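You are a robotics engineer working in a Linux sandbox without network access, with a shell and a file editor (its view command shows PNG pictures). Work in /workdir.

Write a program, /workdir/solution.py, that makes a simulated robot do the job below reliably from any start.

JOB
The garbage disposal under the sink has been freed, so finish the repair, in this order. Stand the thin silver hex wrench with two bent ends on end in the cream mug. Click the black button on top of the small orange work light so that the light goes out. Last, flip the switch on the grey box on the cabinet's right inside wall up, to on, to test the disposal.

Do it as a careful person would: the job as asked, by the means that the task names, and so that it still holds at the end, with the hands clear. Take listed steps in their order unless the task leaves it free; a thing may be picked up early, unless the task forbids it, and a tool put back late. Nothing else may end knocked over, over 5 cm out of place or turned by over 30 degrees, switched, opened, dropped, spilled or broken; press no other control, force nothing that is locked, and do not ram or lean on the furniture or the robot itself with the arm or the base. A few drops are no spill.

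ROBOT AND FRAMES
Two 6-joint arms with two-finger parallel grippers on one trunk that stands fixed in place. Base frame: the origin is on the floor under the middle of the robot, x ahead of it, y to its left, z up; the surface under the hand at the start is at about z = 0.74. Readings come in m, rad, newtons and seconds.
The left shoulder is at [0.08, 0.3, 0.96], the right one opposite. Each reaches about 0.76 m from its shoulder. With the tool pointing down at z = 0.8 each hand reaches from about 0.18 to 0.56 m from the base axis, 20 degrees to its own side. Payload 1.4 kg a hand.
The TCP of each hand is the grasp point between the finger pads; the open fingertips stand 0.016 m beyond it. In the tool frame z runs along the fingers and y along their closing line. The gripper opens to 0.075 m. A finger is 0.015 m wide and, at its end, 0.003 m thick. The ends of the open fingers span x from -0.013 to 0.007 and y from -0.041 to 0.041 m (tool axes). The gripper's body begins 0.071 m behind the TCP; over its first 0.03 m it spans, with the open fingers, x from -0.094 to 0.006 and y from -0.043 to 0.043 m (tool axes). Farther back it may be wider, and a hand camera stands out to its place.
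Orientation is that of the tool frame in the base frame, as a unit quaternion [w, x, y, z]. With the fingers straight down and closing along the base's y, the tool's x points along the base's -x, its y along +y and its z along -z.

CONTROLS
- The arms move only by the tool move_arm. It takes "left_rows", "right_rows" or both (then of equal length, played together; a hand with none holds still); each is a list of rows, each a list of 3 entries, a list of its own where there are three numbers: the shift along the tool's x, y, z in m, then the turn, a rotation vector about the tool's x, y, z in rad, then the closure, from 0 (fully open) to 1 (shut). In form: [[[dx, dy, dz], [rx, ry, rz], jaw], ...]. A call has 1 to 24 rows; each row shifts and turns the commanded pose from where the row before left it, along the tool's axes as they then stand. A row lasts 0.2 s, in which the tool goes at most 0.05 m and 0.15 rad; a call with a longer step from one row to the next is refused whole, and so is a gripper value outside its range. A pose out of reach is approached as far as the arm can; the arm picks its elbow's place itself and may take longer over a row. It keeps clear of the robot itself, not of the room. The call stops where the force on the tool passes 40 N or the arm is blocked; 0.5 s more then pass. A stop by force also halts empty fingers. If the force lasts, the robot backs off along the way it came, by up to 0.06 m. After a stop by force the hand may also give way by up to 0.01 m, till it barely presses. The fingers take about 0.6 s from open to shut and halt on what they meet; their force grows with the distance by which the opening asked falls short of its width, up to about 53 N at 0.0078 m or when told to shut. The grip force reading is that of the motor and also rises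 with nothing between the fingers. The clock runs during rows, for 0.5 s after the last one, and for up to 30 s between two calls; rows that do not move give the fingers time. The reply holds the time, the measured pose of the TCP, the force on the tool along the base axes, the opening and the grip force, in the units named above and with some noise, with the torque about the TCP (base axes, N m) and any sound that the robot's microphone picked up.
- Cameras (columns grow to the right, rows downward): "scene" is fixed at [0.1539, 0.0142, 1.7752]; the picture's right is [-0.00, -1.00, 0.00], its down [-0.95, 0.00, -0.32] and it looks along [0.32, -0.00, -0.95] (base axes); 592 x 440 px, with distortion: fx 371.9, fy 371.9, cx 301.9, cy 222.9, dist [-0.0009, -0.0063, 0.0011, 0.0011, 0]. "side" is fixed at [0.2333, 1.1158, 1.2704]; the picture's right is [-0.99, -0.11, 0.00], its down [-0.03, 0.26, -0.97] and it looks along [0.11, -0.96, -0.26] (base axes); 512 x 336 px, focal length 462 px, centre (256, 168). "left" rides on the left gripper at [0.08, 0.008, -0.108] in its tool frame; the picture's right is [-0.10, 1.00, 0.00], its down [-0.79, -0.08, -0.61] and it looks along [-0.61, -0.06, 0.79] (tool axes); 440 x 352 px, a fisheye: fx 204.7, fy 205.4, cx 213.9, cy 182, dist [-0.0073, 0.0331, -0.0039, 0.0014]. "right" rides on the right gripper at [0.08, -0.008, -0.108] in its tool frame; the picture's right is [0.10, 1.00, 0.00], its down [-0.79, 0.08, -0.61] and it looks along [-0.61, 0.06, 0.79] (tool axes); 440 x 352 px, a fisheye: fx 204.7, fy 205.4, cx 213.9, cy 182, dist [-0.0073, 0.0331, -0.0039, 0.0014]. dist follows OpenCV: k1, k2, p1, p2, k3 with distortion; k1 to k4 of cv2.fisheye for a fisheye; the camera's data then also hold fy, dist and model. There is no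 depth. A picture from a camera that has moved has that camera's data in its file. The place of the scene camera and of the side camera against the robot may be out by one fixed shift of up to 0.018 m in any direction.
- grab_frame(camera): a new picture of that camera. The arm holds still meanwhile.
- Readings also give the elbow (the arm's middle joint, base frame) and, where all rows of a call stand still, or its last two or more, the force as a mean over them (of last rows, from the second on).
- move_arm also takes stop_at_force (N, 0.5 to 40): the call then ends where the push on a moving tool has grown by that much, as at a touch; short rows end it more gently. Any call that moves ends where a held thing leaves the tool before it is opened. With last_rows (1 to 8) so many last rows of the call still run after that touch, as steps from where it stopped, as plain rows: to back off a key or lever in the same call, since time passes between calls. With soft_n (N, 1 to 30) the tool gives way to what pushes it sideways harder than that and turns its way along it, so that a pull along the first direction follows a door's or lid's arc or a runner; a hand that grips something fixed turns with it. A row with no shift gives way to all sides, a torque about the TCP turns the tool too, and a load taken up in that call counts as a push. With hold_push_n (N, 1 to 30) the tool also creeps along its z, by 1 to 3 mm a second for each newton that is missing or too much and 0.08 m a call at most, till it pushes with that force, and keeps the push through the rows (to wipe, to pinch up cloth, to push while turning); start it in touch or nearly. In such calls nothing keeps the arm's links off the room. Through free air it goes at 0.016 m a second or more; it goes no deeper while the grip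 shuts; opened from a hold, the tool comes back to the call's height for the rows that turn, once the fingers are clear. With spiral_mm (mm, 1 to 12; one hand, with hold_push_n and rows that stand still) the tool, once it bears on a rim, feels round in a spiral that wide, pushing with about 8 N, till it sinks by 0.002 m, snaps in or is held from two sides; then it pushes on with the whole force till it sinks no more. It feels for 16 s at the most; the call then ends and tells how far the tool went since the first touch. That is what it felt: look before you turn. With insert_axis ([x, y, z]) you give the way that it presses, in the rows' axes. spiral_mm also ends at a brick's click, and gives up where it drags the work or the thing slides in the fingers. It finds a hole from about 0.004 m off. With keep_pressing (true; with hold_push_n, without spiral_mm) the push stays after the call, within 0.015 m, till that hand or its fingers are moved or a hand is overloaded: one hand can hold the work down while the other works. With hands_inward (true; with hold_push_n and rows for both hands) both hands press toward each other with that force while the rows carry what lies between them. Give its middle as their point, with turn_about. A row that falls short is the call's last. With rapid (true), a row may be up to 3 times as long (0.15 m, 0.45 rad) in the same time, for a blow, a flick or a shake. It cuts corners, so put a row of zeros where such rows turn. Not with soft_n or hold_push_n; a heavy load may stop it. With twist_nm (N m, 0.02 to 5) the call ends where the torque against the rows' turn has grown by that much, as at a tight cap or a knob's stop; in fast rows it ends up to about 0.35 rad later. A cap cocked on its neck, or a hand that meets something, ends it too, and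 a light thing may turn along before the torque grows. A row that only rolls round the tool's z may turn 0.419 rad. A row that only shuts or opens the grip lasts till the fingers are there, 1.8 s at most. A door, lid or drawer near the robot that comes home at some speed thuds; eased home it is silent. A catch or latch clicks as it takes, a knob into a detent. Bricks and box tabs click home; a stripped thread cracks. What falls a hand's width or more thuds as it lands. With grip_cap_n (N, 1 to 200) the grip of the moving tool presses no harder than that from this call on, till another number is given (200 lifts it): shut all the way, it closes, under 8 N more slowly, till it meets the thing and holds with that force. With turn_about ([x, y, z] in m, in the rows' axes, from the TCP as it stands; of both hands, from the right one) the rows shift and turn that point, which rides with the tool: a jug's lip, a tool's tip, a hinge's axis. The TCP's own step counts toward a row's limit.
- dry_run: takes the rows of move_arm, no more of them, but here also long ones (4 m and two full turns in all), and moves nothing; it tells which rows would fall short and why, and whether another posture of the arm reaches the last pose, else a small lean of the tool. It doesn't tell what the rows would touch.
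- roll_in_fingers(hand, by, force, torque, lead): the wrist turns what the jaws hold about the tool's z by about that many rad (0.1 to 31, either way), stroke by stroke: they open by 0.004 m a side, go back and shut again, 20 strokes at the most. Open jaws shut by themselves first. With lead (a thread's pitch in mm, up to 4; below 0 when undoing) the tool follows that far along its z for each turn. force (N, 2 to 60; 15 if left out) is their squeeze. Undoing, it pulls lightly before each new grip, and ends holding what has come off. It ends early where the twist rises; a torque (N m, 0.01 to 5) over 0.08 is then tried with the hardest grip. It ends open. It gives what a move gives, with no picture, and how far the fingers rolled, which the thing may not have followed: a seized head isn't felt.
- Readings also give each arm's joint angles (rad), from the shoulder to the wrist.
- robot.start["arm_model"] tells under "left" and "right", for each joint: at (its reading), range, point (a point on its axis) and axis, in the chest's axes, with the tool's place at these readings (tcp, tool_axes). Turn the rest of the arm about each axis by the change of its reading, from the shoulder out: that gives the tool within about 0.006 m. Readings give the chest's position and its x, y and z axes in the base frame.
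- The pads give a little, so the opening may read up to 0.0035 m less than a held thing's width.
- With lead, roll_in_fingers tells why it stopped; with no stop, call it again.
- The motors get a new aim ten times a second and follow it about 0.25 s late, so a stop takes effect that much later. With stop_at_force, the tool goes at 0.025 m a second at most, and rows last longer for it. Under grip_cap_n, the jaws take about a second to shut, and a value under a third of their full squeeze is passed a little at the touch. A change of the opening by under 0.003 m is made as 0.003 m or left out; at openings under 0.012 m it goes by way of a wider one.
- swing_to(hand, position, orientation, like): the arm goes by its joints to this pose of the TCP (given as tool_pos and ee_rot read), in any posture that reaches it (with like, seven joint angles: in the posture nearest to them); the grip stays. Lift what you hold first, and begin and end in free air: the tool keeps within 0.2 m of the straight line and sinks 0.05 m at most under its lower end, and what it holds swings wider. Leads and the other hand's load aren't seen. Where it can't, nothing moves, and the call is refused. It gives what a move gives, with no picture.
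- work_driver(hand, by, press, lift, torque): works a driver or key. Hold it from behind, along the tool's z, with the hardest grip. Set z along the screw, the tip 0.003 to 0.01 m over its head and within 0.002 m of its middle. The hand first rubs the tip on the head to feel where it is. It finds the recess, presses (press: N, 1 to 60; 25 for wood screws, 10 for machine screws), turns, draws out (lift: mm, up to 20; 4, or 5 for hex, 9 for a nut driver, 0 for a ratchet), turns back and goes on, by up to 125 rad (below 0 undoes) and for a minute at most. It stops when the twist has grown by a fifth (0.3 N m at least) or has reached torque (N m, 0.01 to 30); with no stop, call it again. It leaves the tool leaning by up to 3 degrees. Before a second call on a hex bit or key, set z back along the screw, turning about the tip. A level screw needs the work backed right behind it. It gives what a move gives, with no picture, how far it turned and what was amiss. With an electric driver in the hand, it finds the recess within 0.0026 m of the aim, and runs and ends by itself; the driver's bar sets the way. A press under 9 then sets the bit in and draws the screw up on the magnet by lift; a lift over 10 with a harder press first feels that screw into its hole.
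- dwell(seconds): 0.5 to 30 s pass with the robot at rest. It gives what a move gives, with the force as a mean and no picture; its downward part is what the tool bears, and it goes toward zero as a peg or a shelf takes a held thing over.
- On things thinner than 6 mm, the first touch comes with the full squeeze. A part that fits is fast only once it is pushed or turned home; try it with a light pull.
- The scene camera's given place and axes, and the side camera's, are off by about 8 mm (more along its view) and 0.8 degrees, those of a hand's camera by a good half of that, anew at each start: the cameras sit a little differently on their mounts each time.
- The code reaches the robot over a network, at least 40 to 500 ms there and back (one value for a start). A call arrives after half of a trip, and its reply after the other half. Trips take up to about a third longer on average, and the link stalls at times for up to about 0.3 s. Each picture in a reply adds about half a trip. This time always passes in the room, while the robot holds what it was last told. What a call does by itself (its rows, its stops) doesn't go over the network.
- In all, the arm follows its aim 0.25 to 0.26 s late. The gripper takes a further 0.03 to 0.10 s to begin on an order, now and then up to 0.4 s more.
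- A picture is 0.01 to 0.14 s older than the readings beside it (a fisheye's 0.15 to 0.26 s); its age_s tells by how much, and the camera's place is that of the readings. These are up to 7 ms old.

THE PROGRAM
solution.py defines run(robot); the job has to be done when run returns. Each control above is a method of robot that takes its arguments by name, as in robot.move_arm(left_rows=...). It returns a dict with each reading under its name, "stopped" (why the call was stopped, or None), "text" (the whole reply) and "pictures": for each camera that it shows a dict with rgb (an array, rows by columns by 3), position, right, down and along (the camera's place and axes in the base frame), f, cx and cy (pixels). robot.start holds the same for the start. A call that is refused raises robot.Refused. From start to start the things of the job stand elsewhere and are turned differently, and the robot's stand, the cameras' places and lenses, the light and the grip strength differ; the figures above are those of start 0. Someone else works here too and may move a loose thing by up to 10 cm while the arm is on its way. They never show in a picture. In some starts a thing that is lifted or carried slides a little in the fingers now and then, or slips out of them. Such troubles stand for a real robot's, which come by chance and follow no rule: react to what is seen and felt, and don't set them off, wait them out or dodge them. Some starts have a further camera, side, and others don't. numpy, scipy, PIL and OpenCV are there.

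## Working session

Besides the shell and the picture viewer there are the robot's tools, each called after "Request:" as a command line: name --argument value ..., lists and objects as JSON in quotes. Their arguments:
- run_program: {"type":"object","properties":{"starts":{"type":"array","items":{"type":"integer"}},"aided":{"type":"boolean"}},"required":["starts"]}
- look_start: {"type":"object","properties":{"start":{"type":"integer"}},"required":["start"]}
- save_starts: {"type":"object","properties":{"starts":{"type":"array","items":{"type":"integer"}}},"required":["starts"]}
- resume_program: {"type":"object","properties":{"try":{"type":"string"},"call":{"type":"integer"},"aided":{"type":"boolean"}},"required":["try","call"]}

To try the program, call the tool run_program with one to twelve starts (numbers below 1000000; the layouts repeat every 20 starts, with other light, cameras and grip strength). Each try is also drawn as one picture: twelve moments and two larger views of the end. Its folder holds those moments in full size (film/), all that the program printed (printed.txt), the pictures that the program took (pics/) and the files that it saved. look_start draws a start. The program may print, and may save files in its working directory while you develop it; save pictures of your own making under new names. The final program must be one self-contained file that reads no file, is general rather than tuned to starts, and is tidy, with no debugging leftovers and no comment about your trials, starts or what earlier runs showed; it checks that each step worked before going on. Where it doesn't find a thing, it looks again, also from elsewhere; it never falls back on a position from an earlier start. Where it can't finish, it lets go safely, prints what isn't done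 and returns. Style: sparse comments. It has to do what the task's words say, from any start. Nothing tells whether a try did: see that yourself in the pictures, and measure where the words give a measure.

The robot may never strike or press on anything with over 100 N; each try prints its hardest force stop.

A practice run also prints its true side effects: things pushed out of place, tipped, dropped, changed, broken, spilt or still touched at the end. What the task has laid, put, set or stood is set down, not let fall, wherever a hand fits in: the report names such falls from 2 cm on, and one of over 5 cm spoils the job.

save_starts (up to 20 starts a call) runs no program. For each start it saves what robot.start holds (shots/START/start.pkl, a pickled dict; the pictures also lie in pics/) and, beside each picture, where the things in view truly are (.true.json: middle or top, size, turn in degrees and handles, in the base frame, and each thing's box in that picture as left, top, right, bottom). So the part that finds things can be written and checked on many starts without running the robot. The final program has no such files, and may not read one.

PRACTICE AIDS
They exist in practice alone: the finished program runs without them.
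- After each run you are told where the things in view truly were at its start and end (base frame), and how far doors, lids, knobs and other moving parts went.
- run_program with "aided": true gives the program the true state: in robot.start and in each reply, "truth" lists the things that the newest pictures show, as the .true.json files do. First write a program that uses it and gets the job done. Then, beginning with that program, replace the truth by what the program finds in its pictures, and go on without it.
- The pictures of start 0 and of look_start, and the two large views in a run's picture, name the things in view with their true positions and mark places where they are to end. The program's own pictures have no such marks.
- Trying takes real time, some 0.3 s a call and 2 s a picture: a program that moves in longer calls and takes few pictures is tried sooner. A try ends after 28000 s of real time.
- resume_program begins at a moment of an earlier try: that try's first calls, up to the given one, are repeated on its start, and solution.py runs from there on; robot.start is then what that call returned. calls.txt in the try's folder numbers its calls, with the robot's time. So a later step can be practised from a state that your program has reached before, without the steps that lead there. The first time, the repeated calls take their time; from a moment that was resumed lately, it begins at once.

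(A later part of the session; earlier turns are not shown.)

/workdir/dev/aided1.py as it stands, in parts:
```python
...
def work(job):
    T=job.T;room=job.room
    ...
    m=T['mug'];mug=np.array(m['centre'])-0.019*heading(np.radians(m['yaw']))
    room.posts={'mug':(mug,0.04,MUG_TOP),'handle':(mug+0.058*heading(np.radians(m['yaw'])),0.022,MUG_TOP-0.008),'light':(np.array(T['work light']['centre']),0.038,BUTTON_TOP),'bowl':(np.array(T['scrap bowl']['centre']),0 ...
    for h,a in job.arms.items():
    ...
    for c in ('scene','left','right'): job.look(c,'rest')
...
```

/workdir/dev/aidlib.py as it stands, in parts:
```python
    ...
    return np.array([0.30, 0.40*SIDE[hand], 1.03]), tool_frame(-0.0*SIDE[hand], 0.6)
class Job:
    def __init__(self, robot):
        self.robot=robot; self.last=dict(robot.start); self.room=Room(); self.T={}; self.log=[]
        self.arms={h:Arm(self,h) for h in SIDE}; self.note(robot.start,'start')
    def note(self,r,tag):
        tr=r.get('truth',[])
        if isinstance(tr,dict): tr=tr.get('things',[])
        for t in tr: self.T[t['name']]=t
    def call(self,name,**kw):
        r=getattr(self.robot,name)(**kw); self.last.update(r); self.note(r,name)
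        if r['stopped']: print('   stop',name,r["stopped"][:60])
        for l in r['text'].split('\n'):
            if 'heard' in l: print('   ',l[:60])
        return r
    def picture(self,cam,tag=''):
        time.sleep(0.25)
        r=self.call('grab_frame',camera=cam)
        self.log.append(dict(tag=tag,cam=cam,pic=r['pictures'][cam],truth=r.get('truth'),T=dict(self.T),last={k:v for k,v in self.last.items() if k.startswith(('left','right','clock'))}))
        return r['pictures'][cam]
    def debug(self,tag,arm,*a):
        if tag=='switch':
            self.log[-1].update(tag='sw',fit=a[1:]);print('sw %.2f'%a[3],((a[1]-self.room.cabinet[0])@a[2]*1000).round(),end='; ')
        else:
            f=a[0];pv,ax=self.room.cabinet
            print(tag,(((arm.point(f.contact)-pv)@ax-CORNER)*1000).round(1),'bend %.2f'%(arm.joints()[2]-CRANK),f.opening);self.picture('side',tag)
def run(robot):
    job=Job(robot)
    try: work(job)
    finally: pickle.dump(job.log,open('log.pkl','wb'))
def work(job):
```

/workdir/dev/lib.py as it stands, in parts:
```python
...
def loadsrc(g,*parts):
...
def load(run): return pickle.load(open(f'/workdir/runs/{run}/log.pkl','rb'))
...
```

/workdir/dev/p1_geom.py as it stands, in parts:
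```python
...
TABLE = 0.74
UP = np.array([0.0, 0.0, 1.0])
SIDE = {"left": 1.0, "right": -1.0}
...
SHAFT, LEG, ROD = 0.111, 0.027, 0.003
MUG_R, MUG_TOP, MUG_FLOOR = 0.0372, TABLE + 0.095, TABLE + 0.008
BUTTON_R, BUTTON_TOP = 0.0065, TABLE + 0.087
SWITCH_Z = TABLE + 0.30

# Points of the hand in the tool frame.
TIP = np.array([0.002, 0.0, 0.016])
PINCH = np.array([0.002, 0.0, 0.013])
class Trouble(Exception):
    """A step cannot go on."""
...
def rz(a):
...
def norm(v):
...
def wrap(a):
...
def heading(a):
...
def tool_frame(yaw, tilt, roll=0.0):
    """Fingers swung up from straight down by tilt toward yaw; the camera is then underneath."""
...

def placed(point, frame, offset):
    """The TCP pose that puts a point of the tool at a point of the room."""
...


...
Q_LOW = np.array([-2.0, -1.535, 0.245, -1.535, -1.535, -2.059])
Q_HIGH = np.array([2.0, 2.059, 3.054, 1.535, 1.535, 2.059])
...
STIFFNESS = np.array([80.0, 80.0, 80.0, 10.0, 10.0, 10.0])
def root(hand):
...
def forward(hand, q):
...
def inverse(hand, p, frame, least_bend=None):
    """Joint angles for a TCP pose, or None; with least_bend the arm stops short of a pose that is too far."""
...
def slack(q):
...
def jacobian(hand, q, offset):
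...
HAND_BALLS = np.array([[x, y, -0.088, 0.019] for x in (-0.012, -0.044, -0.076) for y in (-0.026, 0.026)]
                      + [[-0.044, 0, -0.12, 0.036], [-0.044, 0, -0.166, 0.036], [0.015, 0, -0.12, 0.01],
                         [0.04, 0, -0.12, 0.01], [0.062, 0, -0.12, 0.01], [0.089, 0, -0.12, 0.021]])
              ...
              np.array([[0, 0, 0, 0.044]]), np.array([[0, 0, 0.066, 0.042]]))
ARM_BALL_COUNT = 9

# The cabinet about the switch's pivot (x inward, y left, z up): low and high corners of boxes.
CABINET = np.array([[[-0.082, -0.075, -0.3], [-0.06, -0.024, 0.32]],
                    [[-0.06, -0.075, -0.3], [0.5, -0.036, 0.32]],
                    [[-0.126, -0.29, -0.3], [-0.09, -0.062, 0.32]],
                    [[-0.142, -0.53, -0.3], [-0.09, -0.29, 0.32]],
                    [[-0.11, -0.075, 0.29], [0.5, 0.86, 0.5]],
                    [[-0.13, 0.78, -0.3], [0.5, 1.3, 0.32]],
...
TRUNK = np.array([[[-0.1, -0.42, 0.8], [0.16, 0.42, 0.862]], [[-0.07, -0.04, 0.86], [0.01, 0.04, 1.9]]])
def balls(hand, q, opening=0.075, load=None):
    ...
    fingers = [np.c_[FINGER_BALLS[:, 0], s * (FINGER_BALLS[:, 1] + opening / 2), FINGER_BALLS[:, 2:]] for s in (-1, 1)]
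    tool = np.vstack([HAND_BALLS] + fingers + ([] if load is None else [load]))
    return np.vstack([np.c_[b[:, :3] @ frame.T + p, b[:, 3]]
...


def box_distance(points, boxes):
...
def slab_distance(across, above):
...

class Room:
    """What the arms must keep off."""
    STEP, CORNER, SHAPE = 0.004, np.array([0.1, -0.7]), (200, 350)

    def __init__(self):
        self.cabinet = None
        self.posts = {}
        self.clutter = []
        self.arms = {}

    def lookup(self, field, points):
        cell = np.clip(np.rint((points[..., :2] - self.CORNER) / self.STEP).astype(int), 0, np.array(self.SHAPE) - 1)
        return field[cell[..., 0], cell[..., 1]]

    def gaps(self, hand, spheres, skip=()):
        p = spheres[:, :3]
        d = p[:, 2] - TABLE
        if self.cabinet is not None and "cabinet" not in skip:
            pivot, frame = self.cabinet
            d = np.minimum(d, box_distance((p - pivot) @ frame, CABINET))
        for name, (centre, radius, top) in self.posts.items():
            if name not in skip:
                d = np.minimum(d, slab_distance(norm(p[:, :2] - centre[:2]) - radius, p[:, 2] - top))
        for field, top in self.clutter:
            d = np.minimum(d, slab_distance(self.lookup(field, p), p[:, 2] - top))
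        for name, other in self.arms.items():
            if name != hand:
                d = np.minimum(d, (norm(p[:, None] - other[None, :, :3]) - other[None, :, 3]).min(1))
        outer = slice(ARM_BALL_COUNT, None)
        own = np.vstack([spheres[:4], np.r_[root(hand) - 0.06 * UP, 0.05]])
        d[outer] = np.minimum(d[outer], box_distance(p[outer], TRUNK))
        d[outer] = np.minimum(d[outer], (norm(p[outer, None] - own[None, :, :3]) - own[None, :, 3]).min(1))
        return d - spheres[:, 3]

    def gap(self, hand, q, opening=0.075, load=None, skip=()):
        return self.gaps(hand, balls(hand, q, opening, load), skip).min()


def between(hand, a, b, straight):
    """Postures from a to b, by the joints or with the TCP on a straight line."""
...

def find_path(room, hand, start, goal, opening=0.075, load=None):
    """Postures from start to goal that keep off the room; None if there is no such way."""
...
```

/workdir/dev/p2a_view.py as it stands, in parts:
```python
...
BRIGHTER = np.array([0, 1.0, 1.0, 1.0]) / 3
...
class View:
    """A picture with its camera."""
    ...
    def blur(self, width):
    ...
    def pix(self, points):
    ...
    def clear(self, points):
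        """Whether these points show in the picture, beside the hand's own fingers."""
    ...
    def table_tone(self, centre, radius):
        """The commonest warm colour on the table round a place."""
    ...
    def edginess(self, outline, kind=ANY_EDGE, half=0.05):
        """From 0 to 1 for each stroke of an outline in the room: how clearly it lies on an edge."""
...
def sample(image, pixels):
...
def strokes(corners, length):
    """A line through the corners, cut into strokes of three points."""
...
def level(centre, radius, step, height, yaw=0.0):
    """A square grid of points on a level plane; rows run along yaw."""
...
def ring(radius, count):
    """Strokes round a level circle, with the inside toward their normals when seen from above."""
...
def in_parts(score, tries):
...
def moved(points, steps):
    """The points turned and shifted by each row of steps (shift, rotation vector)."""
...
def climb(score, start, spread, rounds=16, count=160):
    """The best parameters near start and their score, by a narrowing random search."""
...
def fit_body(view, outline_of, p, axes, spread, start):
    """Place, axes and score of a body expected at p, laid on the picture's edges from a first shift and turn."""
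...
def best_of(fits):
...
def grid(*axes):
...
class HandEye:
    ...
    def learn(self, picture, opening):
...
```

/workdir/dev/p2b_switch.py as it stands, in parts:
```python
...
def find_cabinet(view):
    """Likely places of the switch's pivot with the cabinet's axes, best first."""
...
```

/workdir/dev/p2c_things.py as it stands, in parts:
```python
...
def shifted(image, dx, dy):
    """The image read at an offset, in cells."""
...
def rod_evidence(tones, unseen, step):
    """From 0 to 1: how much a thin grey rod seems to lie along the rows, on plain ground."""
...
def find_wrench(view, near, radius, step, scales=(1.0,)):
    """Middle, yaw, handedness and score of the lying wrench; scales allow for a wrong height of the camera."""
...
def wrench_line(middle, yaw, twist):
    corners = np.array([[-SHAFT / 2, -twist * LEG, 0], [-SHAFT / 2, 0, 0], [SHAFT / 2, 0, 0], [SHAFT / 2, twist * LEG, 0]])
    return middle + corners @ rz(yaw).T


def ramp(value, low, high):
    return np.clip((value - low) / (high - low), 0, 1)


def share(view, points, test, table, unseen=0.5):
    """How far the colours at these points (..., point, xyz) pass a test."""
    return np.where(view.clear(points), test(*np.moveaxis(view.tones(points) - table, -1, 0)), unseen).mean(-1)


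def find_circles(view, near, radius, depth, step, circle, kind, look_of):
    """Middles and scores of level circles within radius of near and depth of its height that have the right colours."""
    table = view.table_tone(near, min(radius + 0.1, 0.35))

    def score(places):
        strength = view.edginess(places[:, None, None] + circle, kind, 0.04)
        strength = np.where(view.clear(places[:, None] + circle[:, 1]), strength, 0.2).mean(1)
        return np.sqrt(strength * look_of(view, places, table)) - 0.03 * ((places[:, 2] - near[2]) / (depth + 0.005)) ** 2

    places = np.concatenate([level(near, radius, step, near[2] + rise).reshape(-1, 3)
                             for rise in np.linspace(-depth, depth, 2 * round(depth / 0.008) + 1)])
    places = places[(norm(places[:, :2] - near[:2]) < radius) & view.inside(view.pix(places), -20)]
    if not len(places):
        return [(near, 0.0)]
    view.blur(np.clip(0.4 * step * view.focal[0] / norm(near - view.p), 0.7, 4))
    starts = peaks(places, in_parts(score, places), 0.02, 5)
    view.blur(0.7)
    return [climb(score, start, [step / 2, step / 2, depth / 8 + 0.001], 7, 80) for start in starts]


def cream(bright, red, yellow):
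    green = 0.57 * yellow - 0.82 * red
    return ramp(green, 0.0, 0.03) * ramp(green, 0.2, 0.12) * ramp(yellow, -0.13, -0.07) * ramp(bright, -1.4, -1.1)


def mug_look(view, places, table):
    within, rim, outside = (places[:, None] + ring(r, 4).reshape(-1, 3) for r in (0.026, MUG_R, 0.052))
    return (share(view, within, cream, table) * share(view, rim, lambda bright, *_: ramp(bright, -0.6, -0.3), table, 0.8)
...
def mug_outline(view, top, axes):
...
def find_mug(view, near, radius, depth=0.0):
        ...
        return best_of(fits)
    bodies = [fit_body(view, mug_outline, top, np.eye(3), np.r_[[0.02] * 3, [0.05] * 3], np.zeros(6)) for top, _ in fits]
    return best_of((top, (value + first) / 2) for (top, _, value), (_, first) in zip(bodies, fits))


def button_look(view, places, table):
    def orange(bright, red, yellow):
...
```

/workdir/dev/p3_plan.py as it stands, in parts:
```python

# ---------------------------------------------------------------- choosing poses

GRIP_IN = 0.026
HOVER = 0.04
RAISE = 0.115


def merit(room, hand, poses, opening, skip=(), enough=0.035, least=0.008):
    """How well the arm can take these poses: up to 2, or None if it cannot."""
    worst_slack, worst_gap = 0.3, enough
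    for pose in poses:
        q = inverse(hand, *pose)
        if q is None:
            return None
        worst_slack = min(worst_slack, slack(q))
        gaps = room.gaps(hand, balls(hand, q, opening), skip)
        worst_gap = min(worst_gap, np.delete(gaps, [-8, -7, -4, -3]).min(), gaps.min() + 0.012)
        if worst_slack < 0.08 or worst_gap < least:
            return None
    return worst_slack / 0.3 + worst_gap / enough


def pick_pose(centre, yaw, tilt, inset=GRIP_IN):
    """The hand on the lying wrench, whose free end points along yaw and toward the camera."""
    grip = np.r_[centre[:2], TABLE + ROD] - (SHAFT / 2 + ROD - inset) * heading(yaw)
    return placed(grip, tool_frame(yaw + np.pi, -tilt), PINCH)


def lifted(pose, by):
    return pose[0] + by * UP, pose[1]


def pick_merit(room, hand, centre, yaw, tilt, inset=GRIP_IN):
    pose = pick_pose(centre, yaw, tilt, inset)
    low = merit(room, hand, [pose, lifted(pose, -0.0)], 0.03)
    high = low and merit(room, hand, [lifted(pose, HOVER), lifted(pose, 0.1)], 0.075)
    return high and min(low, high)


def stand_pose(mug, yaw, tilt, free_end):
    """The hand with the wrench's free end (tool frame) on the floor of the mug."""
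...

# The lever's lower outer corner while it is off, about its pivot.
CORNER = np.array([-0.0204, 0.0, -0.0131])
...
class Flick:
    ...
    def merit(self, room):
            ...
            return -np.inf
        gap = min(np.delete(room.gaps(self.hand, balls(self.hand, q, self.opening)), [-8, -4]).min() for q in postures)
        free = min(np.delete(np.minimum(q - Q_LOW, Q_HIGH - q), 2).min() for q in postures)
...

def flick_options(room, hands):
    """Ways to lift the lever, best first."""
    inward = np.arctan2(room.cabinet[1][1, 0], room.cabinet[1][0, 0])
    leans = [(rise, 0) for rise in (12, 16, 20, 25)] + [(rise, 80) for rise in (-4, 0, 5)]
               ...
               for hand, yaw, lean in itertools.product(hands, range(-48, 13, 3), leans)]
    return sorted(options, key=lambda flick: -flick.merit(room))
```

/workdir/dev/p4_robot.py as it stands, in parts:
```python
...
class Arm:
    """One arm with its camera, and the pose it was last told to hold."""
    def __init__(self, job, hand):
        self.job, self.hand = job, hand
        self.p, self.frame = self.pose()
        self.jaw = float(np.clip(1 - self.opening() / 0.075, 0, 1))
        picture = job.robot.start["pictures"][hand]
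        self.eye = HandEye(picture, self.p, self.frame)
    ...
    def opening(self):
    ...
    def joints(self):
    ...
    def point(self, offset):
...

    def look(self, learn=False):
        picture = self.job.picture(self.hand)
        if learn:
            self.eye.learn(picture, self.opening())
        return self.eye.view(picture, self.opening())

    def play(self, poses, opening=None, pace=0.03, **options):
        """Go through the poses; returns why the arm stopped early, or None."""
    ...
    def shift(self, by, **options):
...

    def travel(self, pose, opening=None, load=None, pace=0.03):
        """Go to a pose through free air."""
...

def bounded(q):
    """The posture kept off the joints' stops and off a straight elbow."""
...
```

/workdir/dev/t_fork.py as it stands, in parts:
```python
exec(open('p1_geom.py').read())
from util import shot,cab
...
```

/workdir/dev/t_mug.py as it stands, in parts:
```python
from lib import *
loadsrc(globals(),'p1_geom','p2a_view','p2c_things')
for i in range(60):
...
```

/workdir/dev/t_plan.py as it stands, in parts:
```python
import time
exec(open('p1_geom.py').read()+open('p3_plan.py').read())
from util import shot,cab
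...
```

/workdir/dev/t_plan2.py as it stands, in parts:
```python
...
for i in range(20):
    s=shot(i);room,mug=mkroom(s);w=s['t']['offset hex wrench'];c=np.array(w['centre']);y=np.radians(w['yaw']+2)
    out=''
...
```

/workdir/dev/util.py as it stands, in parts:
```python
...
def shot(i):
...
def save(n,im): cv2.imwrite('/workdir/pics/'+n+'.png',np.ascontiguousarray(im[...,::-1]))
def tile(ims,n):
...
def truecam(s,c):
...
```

```bash
cd /workdir/dev && export OMP_NUM_THREADS=1 OPENBLAS_NUM_THREADS=1 && python - <<'EOF'
s=open('p1_geom.py').read()
a=s.index('class Room:');b=s.index('def between(')
s=s[:a]+'''class Room:
    """What the arms must keep off."""
    MIDDLE, RADIUS, STEP = np.array([0.42, 0.0, TABLE]), 0.6, 0.004

    def __init__(self):
        self.cabinet = None
        self.posts = {}
        self.arms = {}
        self.bare = np.zeros((2 * round(self.RADIUS / self.STEP) + 1,) * 2)

    def bareness(self, points):
        """How far the table is known to be bare round these points."""
        cell = np.rint((points[..., :2] - self.MIDDLE[:2] + self.RADIUS) / self.STEP).astype(int).clip(0, len(self.bare) - 1)
        return self.bare[cell[..., 1], cell[..., 0]]

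    def over_clutter(self, spheres):
        return (slab_distance(self.bareness(spheres[:, :3]), spheres[:, 2] - CLUTTER_TOP) - spheres[:, 3]).min()

    def gaps(self, hand, spheres, skip=(), floor=TABLE):
        p = spheres[:, :3]
        pivot, axes = self.cabinet
        d = np.minimum(p[:, 2] - floor, box_distance((p - pivot) @ axes, CABINET))
        for name, (top, radius) in self.posts.items():
            if name not in skip:
                d = np.minimum(d, slab_distance(norm(p[:, :2] - top[:2]) - radius, p[:, 2] - top[2]))
        for name, other in self.arms.items():
            if name != hand:
                d = np.minimum(d, (norm(p[:, None] - other[None, :, :3]) - other[None, :, 3]).min(1))
        outer = slice(ARM_BALL_COUNT, None)
        own = np.vstack([spheres[:4], np.r_[root(hand) - 0.06 * UP, 0.05]])
        d[outer] = np.minimum(d[outer], box_distance(p[outer], TRUNK))
        d[outer] = np.minimum(d[outer], (norm(p[outer, None] - own[None, :, :3]) - own[None, :, 3]).min(1))
        return d - spheres[:, 3]


'''+s[b:]
s=s[:s.index('def find_path')]+'''def find_path(room, hand, start, goal, opening, load):
    """Postures from start to goal that keep off the room and above the things on the table; None if there are none."""
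    def gaps(q):
        return room.gaps(hand, balls(hand, q, opening, load), floor=TABLE + 0.06)

    def leg(a, b, need):
        for straight in (True, False):
            path = between(hand, a, b, straight)
            if path and all((gaps(q) >= need).all() for q in path[1:-1]):
                return path
        return None

    rng = np.random.default_rng(0)
    for margin in (0.04, 0.025, 0.012):
        need = np.minimum(margin, np.minimum(gaps(start), gaps(goal)) - 0.003)
        path = leg(start, goal, need)
        if path:
            return path
        for spread in np.linspace(0.1, 0.9, 150):
            via = (start + goal) / 2 + spread * rng.normal(size=6) * [0.6, 0.8, 0.8, 1, 0.5, 0.5]
            via = np.clip(via, Q_LOW + 0.15, Q_HIGH - 0.2)
            first = gaps(via).min() > margin and leg(start, via, need)
            second = first and leg(via, goal, need)
            if second:
                return first + second[1:]
    return None
'''
s=s.replace("SWITCH_Z = TABLE + 0.30\n","BOWL_R, BOWL_TOP = 0.074, TABLE + 0.067\nCLUTTER_TOP, SWITCH_Z = TABLE + 0.03, TABLE + 0.30\n")
s=s.replace('''    tool = np.vstack([HAND_BALLS] + fingers + ([] if load is None else [load]))''','''    tool = np.vstack([HAND_BALLS] + ([] if load is None else [load.balls()]) + fingers)''')
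s=s.replace("ARM_BALL_COUNT = 9\n","ARM_BALL_COUNT = 9\nTIP_BALLS, NECK_BALLS = [-8, -4], [-7, -3]\n")
s=s.replace('''def placed(point''','''def lifted(pose, by):
    return pose[0] + by * UP, pose[1]


def placed(point''')
open('p1_geom.py','w').write(s)

s=open('p2c_things.py').read()
s=s.replace('''    corners = np.array([[-SHAFT / 2, -twist * LEG, 0], [-SHAFT / 2, 0, 0], [SHAFT / 2, 0, 0], [SHAFT / 2, twist * LEG, 0]])
    return middle + corners @ rz(yaw).T
''','''    corners = np.array([[-SHAFT / 2, -twist * LEG, 0], [-SHAFT / 2, 0, 0], [SHAFT / 2, 0, 0], [SHAFT / 2, twist * LEG, 0]])
    return strokes(middle + corners @ rz(yaw).T, 0.015).reshape(-1, 3)


class Held:
    """The wrench in the fingers: its shaft's angle from tool x toward z, its free length, its legs' roll, its skew."""

    def __init__(self, angle, reach, roll):
        self.state = np.array([angle, reach, roll, 0.0])

    @staticmethod
    def corners(states):
        angle, reach, roll, skew = states.T[..., None]
        shaft = np.hstack([np.cos(angle), skew, np.sin(angle)])
        leg = np.hstack([-np.sin(roll) * np.sin(angle), np.cos(roll), np.sin(roll) * np.cos(angle)])
        end = PINCH + reach * shaft
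        return end - SHAFT * shaft - LEG * leg, end - SHAFT * shaft, end, end + LEG * leg

    @property
    def angle(self):
        return self.state[0]

    @property
    def foot(self):
        return np.mean(self.corners(self.state[None])[2:], 0)[0]

    def balls(self):
        end = self.corners(self.state[None])[2][0]
        return np.array([np.r_[self.foot, 0.012], np.r_[(PINCH + 2 * end) / 3, 0.006], np.r_[(2 * PINCH + end) / 3, 0.006]])

    def measure(self, view, spread):
        """Follow the wrench where it has slid or turned in the fingers; returns how well it shows."""
        p, frame = view.tool

        def sides(a, b, first, last, count):
            aside = np.cross(b - a, (a + b) / 2 - view.p)
            aside *= ROD / norm(aside)[:, None]
            line = a[:, None, None] + np.linspace(first, last, 3 * count).reshape(count, 3, 1) * (b - a)[:, None, None]
            return np.concatenate([line + aside[:, None, None], line - aside[:, None, None]], 1), aside

        def fit(states):
            _, _, end, tip = (corner @ frame.T + p for corner in self.corners(states))
            leg, aside = sides(end, tip, 0.25, 0.95, 3)
            cap = tip[:, None, None] + np.linspace(-0.6, 0.6, 3)[:, None] * aside[:, None, None]
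            shaft = sides(p + frame @ PINCH + 0 * end, end, 0.2, 0.9, 5)[0]
            return sum(weight * view.edginess(part, half=0.04).mean(1) for weight, part in ((0.4, shaft), (0.45, leg), (0.15, cap)))

        def score(states):
            return fit(states) - 0.03 * np.log1p((((states - self.state) / spread) ** 2).sum(1))

        tries = grid(np.arange(-0.6, 1.8, 0.05), np.arange(0.04, 0.112, 0.0015), self.state[2:3], self.state[3] + np.linspace(-0.04, 0.04, 5))
        starts = [self.state, tries[in_parts(score, tries).argmax()]]
        self.state, _ = best_of(climb(score, start, np.minimum(spread, [0.05, 0.003, 0.3, 0.03]), 10) for start in starts)
        return fit(self.state[None])[0]
''')
s=s.replace('''def button_look''','''def rod_in_mug(view, top):
    """How clearly a grey rod shows in the mouth of the mug."""
    table, best = view.table_tone(top, 0.2), 0.0
    for angle in np.radians(np.arange(0, 180, 6)):
        points = level(top, 0.05, 0.001, top[2], angle)
        rods = rod_evidence(view.tones(points) - table, np.float32(~view.clear(points)), 0.001)
        rods = np.minimum(shifted(rods, -6, 0), shifted(rods, 6, 0))
        best = max(best, rods[norm(points - top) < 0.023].max())
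    return best


def find_bowl(view):
    def look(view, places, table):
        return share(view, places[:, None] + ring(0.06, 4).reshape(-1, 3),
                     lambda bright, red, yellow: ramp(-yellow, 0.04, 0.1) * ramp(bright, -0.5, -0.2), table)

    return best_of(find_circles(view, np.r_[Room.MIDDLE[:2], BOWL_TOP], 0.5, 0.0, 0.007, ring(BOWL_R, 24), BRIGHTER, look))


def bare_table(view, wrench):
    """For each cell of the table, the distance to the nearest one that is not plain table top."""
    points = level(Room.MIDDLE, Room.RADIUS, Room.STEP, TABLE + 0.005)
    tones = view.tones(points) - view.table_tone(Room.MIDDLE, 0.35)
    bright, red, yellow = np.moveaxis(cv2.GaussianBlur(tones, (0, 0), 0.8), -1, 0)
    rough = np.abs(bright - cv2.GaussianBlur(bright, (0, 0), 2.5))
    tan = (red < 0.06) & (yellow < 0.1) & ((red + yellow > -0.12) | (bright > 0.0))
    plain = view.clear(points) & tan & (bright > -0.5) & (rough < 0.09)
    if wrench is not None:
        plain |= np.min([norm(points[..., :2] - point[:2]) for point in wrench], 0) < 0.014
    return ndimage.distance_transform_edt(ndimage.median_filter(plain, 3)) * Room.STEP


def dimming(before, after, button):
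    """By how much the table round the work light has gone darker: area times loss of brightness."""
    points = level(button, 0.36, 0.004, TABLE)
    points = points[(norm(points[..., :2] - button[:2]) < 0.36) & before.clear(points)]
    change = before.tones(points)[:, 0] - after.tones(points)[:, 0]
    change -= np.median(change)
    return (change * (np.abs(change) > 0.08)).sum() * 0.004 ** 2


def button_look''')
s=s.replace('''    bodies = [fit_body(view, mug_outline, top, np.eye(3), np.r_[[0.02] * 3, [0.05] * 3], np.zeros(6)) for top, _ in fits]
    return best_of((top, (value + first) / 2) for (top, _, value), (_, first) in zip(bodies, fits))
''','''    return best_of(fit_mug(view, top) for top, _ in sorted(fits, key=lambda fit: -fit[1])[:3])


def fit_mug(view, top):
    """The mug's place from its whole outline, which may lean in the picture of a hand that is not where it reads."""
    spread = np.array([0.02, 0.02, 0.02, 0.07, 0.07, 0.01])
    outline, kind = mug_outline(view, top, np.eye(3))
    if len(outline) < 15:
        return top, 0.0
    view.blur(2.0)
    step, _ = climb(lambda steps: view.edginess(moved(outline - top, steps) + top, kind).mean(1) - 0.004 * ((steps / spread) ** 2).sum(1),
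                    np.zeros(6), spread * [0.4, 0.4, 0.25, 0.8, 0.8, 0.1], 14, 200)
    view.blur(0.7)
    top, _, value = fit_body(view, mug_outline, top, np.eye(3), spread, step)
    return top, value * ramp(mug_look(view, top[None], view.table_tone(top, 0.2))[0], 0.0, 0.3)
''')
open('p2c_things.py','w').write(s)

s=open('p3_plan.py').read()
s='''

# ---------------------------------------------------------------- choosing poses

FREE = SHAFT - 0.023


def merit(room, hand, poses, opening, skip=(), load=None):
    """How well the arm can take these poses: up to 2.5, or None if it cannot."""
    free, gap, over = 0.3, 0.04, 0.025
    for pose in poses:
        q = inverse(hand, *pose)
        if q is None or slack(q) < 0.08:
            return None
        spheres = balls(hand, q, opening, load)
        gaps = room.gaps(hand, spheres, skip)
        gaps[TIP_BALLS + NECK_BALLS] += 0.02
        free, gap, over = min(free, slack(q)), min(gap, gaps.min()), min(over, room.over_clutter(spheres))
        if gap < 0.008:
            return None
    return 1.0 + free / 0.3 + gap / 0.04 + over / 0.05


def pick_pose(middle, yaw, angle):
    """The hand on the lying wrench, whose free end points along yaw and toward the camera."""
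    return placed(middle - (FREE - SHAFT / 2) * heading(yaw), tool_frame(yaw + np.pi, -angle), PINCH)


def pick_merit(room, hand, middle, yaw, angle):
    pose = pick_pose(np.r_[middle[:2], TABLE + ROD], yaw, angle)
    low = merit(room, hand, [pose], 0.03)
    high = low and merit(room, hand, [lifted(pose, 0.04), lifted(pose, 0.1)], 0.075)
    return high and min(low, high)


def stand_pose(top, frame, held, above, back=0.0):
    """The hand with the wrench's foot so far above the mug's rim and so far back from its middle."""
    return placed(top + above * UP - back * frame[:, 2] * [1, 1, 0] / norm(frame[:2, 2]), frame, held.foot)


def best_stand(room, hand, held):
    """Merit and tool frame for standing the wrench in the mug, leaning a little away from the hand; or None."""
    top, options = np.r_[room.posts["mug"][0][:2], MUG_TOP], []
    for lean, yaw in itertools.product((0.2, 0.28), np.radians(np.arange(-170, 180, 10))):
        frame = tool_frame(yaw, np.pi / 2 - held.angle - lean)
        poses = [stand_pose(top, frame, held, *at) for at in ((MUG_FLOOR - MUG_TOP,), (0.02,), (0.035, 0.05), (-0.02, 0.06))]
        value = merit(room, hand, poses, 0.03, ("mug", "handle"))
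        if value:
            q = inverse(hand, *poses[0])
            options.append((frame, value - 0.1 * abs(q[4]) - 0.1 * abs(q[5]) - 2 * (lean - 0.2)))
    return best_of(options) if options else None


def pick_options(room, middle, yaw, angles, hands=tuple(SIDE)):
    """(hand, yaw of the free end, angle, merit) of each way to take the wrench."""
    ways = itertools.product(hands, (yaw, yaw + np.pi), angles)
    return [way + (value,) for way in ways for value in [pick_merit(room, way[0], middle, *way[1:])] if value]


class Grasps:
    """Chooses how to take the wrench: so that it can go straight into the mug, or else so that it can be laid better."""
    UPRIGHT = np.radians([18, 14, 10, 6, 3])
    ANY = np.radians([10, 0, -6, -12, -20, -28, -36, -44])

    def __init__(self, room):
        self.room, self.stands = room, {}

    def stand(self, hand, angle):
        if (hand, angle) not in self.stands:
            best = best_stand(self.room, hand, Held(angle, FREE, np.pi / 2))
            self.stands[hand, angle] = best and best[1]
        return self.stands[hand, angle]

    def direct(self, middle, yaw):
        return [(hand, end, angle, min(value, stand) + 0.3 * (value + stand) + 0.5 * angle)
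                for hand, end, angle, value in pick_options(self.room, middle, yaw, self.UPRIGHT)
                for stand in [self.stand(hand, angle)] if stand]

    def choose(self, middle, yaw, taken=None):
        """The best (hand, yaw of the free end, angle, merit), keeping to a way already taken where that is sound."""
        options = self.direct(middle, yaw) or [way[:3] + (way[3] + 0.5 * way[2],) for way in pick_options(self.room, middle, yaw, self.ANY)]
        same = [way for way in options if taken and way[0] == taken[0] and abs(wrap(way[1] - taken[1])) < 0.5]
        if not options:
            raise Trouble("the wrench is out of reach")
        return best_of(same or options)

    def resting_place(self, hand, angle, start):
        """Middle and yaw for laying the wrench on bare table, from where it can be taken well."""
        spots = []
        for x, y, yaw in grid(np.arange(0.26, 0.6, 0.025), np.arange(-0.35, 0.36, 0.025), np.radians(np.arange(0, 360, 15))):
            middle = np.array([x, y, TABLE + ROD])
            bare = min(self.room.bareness(middle + np.outer([-0.05, 0, 0.05], heading(yaw))).min(), 0.07)
            value = bare > 0.03 and pick_merit(self.room, hand, middle, yaw, angle)
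            if value:
                spots.append((middle, yaw, min(value, 3.2) + 20 * bare - norm(middle - start)))
        spots = sorted(spots, key=lambda spot: -spot[2])[:200]
        spots = [(middle, yaw, value + best_of(ways)[3]) for middle, yaw, value in spots for ways in [self.direct(middle, yaw)] if ways]
        if not spots:
            raise Trouble("no place to lay the wrench for a better grasp")
        return best_of(spots)[:2]


def best_press(room, button, hands):
    """Hand and tool frame for pressing the button with the shut fingertips."""
    options = []
    for hand, tilt, swing in itertools.product(hands, np.radians(np.arange(-5, 66, 10)), np.radians(np.arange(-60, 61, 20))):
        away = button - root(hand)
        frame = tool_frame(np.arctan2(away[1], away[0]) + swing, tilt)
        pose = placed(button, frame, TIP)
        value = merit(room, hand, [pose, lifted(pose, 0.08), lifted(pose, -0.015)], 0.0, ("light",))
        if value:
            options.append((hand, frame, value - 0.6 * abs(tilt - 0.1) - 0.3 * abs(swing)))
    if not options:
        raise Trouble("the work light is out of reach")
    return best_of(options)[:2]


'''+s[s.index("# The lever's lower"):]
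s=s.replace("[-8, -4]","TIP_BALLS")
s=s.replace("def flick_options","def best_flick").replace('''"""Ways to lift the lever, best first."""\n    ''','').replace("return sorted(options, key=lambda flick: -flick.merit(room))","return max(options, key=lambda flick: flick.merit(room))")
open('p3_plan.py','w').write(s)

s=open('p4_robot.py').read()
s=s.replace('''        self.job, self.hand = job, hand
''','''        self.job, self.hand, self.held = job, hand, None
''')
s=s.replace('''    def look(self, learn=False):
        picture = self.job.picture(self.hand)
        if learn:
            self.eye.learn(picture, self.opening())
        return self.eye.view(picture, self.opening())
''','''    def look(self):
        return self.eye.view(self.job.picture(self.hand), self.opening())

    def holds(self):
        if self.opening() < 0.003:
            self.held = None
        return self.held is not None
''')
a=s.index('    def travel(');b=s.index('def bounded')
s=s[:a]+'''    def settle(self, pose, offset, within, opening=None):
        return self.reach(inverse(self.hand, *pose, 0.2), offset, within, opening)

    def sink(self, point, offset, beyond):
        """Lower a point of the tool by small steps till it bears near the given place, or is so far beyond it."""
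        heights = [self.point(offset)[2]]
        clicks = self.job.clicks
        while len(heights) < 20 and heights[-1] > point[2] - beyond and clicks == self.job.clicks:
            if self.shift(np.r_[0.4 * (point - self.point(offset))[:2].clip(-0.005, 0.005), -0.003]):
                break
            heights.append(self.point(offset)[2])
            steps = 3 if heights[-1] < point[2] + 0.008 else 8
            if len(heights) > steps and heights[-1 - steps] - heights[-1] < 0.003:
                break
        return self.point(offset)[2] - point[2]

    def give(self, offset, force):
        """The joints are soft: this much more command makes a point of the tool push with the given force."""
        return jacobian(self.hand, self.joints(), offset).T @ force / STIFFNESS

    def travel(self, pose, opening=None):
        """Go to a pose through free air."""
        room = self.job.room
        room.arms = {name: balls(name, arm.joints(), load=arm.held) for name, arm in self.job.arms.items()}
        goal = inverse(self.hand, *pose)
        path = goal is not None and find_path(room, self.hand, bounded(self.joints()), goal,
                                              max(self.opening(), opening or 0), self.held)
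        if not path:
            raise Trouble(f"no clear way for the {self.hand} arm")
        stride, pace = (1, 0.02) if self.held else (2, 0.03)
        return self.play([forward(self.hand, q) for q in path[1:-1:stride]] + [pose], opening, pace)

    def park(self, swing=0.8):
        """Go out of the way of the other arm and of the scene camera."""
        room = self.job.room
        for yaw in SIDE[self.hand] * np.arange(swing, -0.3, -0.1):
            pose = root(self.hand) + 0.24 * heading(yaw) + 0.08 * UP, tool_frame(yaw, 0.6)
            if room.gaps(self.hand, balls(self.hand, inverse(self.hand, *pose), load=self.held))[ARM_BALL_COUNT:].min() > 0.06:
                break
        for _ in range(3):
            if norm(self.p - pose[0]) < 0.005 or not self.travel(pose, None if self.held else 0.075):
                break
        room.arms[self.hand] = balls(self.hand, self.joints(), load=self.held)


'''+s[b:]
s+='''

class Job:
    """The robot, and what it has seen of the room."""

    def __init__(self, robot):
        self.robot, self.last, self.room, self.clicks = robot, dict(robot.start), Room(), 0
        self.arms = {hand: Arm(self, hand) for hand in SIDE}
        self.cabinets = find_cabinet(View(robot.start["pictures"]["scene"]))
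        self.room.cabinet = self.cabinets[0][:2]
        self.scene = None

    def call(self, name, **arguments):
        reply = getattr(self.robot, name)(**arguments)
        self.last.update(reply)
        self.clicks += len(re.findall(r"heard:.*click", reply["text"]))
        return reply

    def picture(self, camera):
        time.sleep(0.25)
        return self.call("grab_frame", camera=camera)["pictures"][camera]

    def debug(self, *a):
        pass

    def note_mug(self, top):
        self.room.posts.update(mug=(top, 0.04), handle=(top - 0.012 * UP, 0.07))

    def note_light(self, button):
        self.room.posts["light"] = button, 0.038

    def survey(self, swing=0.8):
        """Park the arms and note the tall things that the scene camera shows."""
        for arm in self.arms.values():
            arm.park(swing)
        view = self.scene = View(self.picture("scene"))
        seen = {}
        for name, finder, least in (("mug", find_mug, 0.62), ("light", find_button, 0.25)):
            seen[name] = finder(view, np.r_[Room.MIDDLE[:2], HEIGHTS[name]], 0.55)
            self.debug(name, view, *seen[name])
            if seen[name][1] > least:
                getattr(self, "note_" + name)(seen[name][0])
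        top, score = find_bowl(view)
        self.debug("bowl", view, top, score)
        if score > 0.5:
            self.room.posts["bowl"] = top, BOWL_R + 0.002
        return view


HEIGHTS = {"mug": MUG_TOP, "light": BUTTON_TOP, "wrench": TABLE + ROD}
'''
open('p4_robot.py','w').write(s)
EOF
cat > t_wr.py <<'EOF'
from lib import *
loadsrc(globals(),'p1_geom','p2a_view','p2c_things')
ims=[];R=[];B=[]
for i in range(int(sys.argv[1]),60,2):
    s=shot(i);v=View(s['pictures']['scene']);c=truecam(s,'scene');v.p,v.frame=c.p,c.R;t0=time.time();w=s['t']['offset hex wrench']
    near=np.array([0.4,0,TABLE+ROD]);m,y,tw,val=find_wrench(v,near,0.45,0.002);t1=time.time()-t0
    b,bv=find_bowl(v);B.append((norm(b[:2]-s['t']['scrap bowl']['centre'][:2]),bv))
    if i in(30,33,35,38,41,52,56,59):
        f=bare_table(v,wrench_line(m,y,tw));im=sample(v.rgb,v.pix(level(Room.MIDDLE,Room.RADIUS,Room.STEP,TABLE)));im[f==0]=im[f==0]//2+np.uint8([0,0,120]);ims.append(cv2.resize(im.swapaxes(0,1)[::-1,::-1][50:230],None,fx=1.4,fy=1.4))
    e=norm(m-w['centre'])
    cv2.circle(v.hidden,np.int32(v.pix(np.array(w['centre']))).tolist(),int(0.07*v.focal[0]),1,-1);v.log=np.where(v.hidden[...,None]>0,cv2.blur(v.log,(25,25)),v.log)
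    o=find_wrench(v,near,0.45,0.002);R.append((e,val,o[3]))
R=np.array(R);B=np.array(B);print(R[:,0].max(),np.sort(R[:,1])[:5],np.sort(R[:,2])[-5:],'bowl',np.sort(B[:,0])[-3:],np.sort(B[:,1])[:4]);save('o'+sys.argv[1],tile(ims,4))
EOF
python t_wr.py 0 & python t_wr.py 1; wait;python -c "
import cv2,numpy as np
cv2.imwrite('../pics/o.png',np.vstack([cv2.imread('../pics/o%d.png'%k) for k in (0,1)]))"
```

```text
0.0032872426338518795 [0.5827 0.5858 0.589  0.6041 0.6547] [0.3839 0.3887 0.3944 0.3991 0.4096] bowl [0.002  0.0022 0.0022] [0.7405 0.7548 0.7766 0.777 ]
0.0028828122025312897 [0.576  0.5989 0.623  0.6326 0.634 ] [0.3562 0.3623 0.3626 0.3697 0.413 ] bowl [0.5708 0.6023 0.6619] [0.5697 0.5934 0.5935 0.6107]
```

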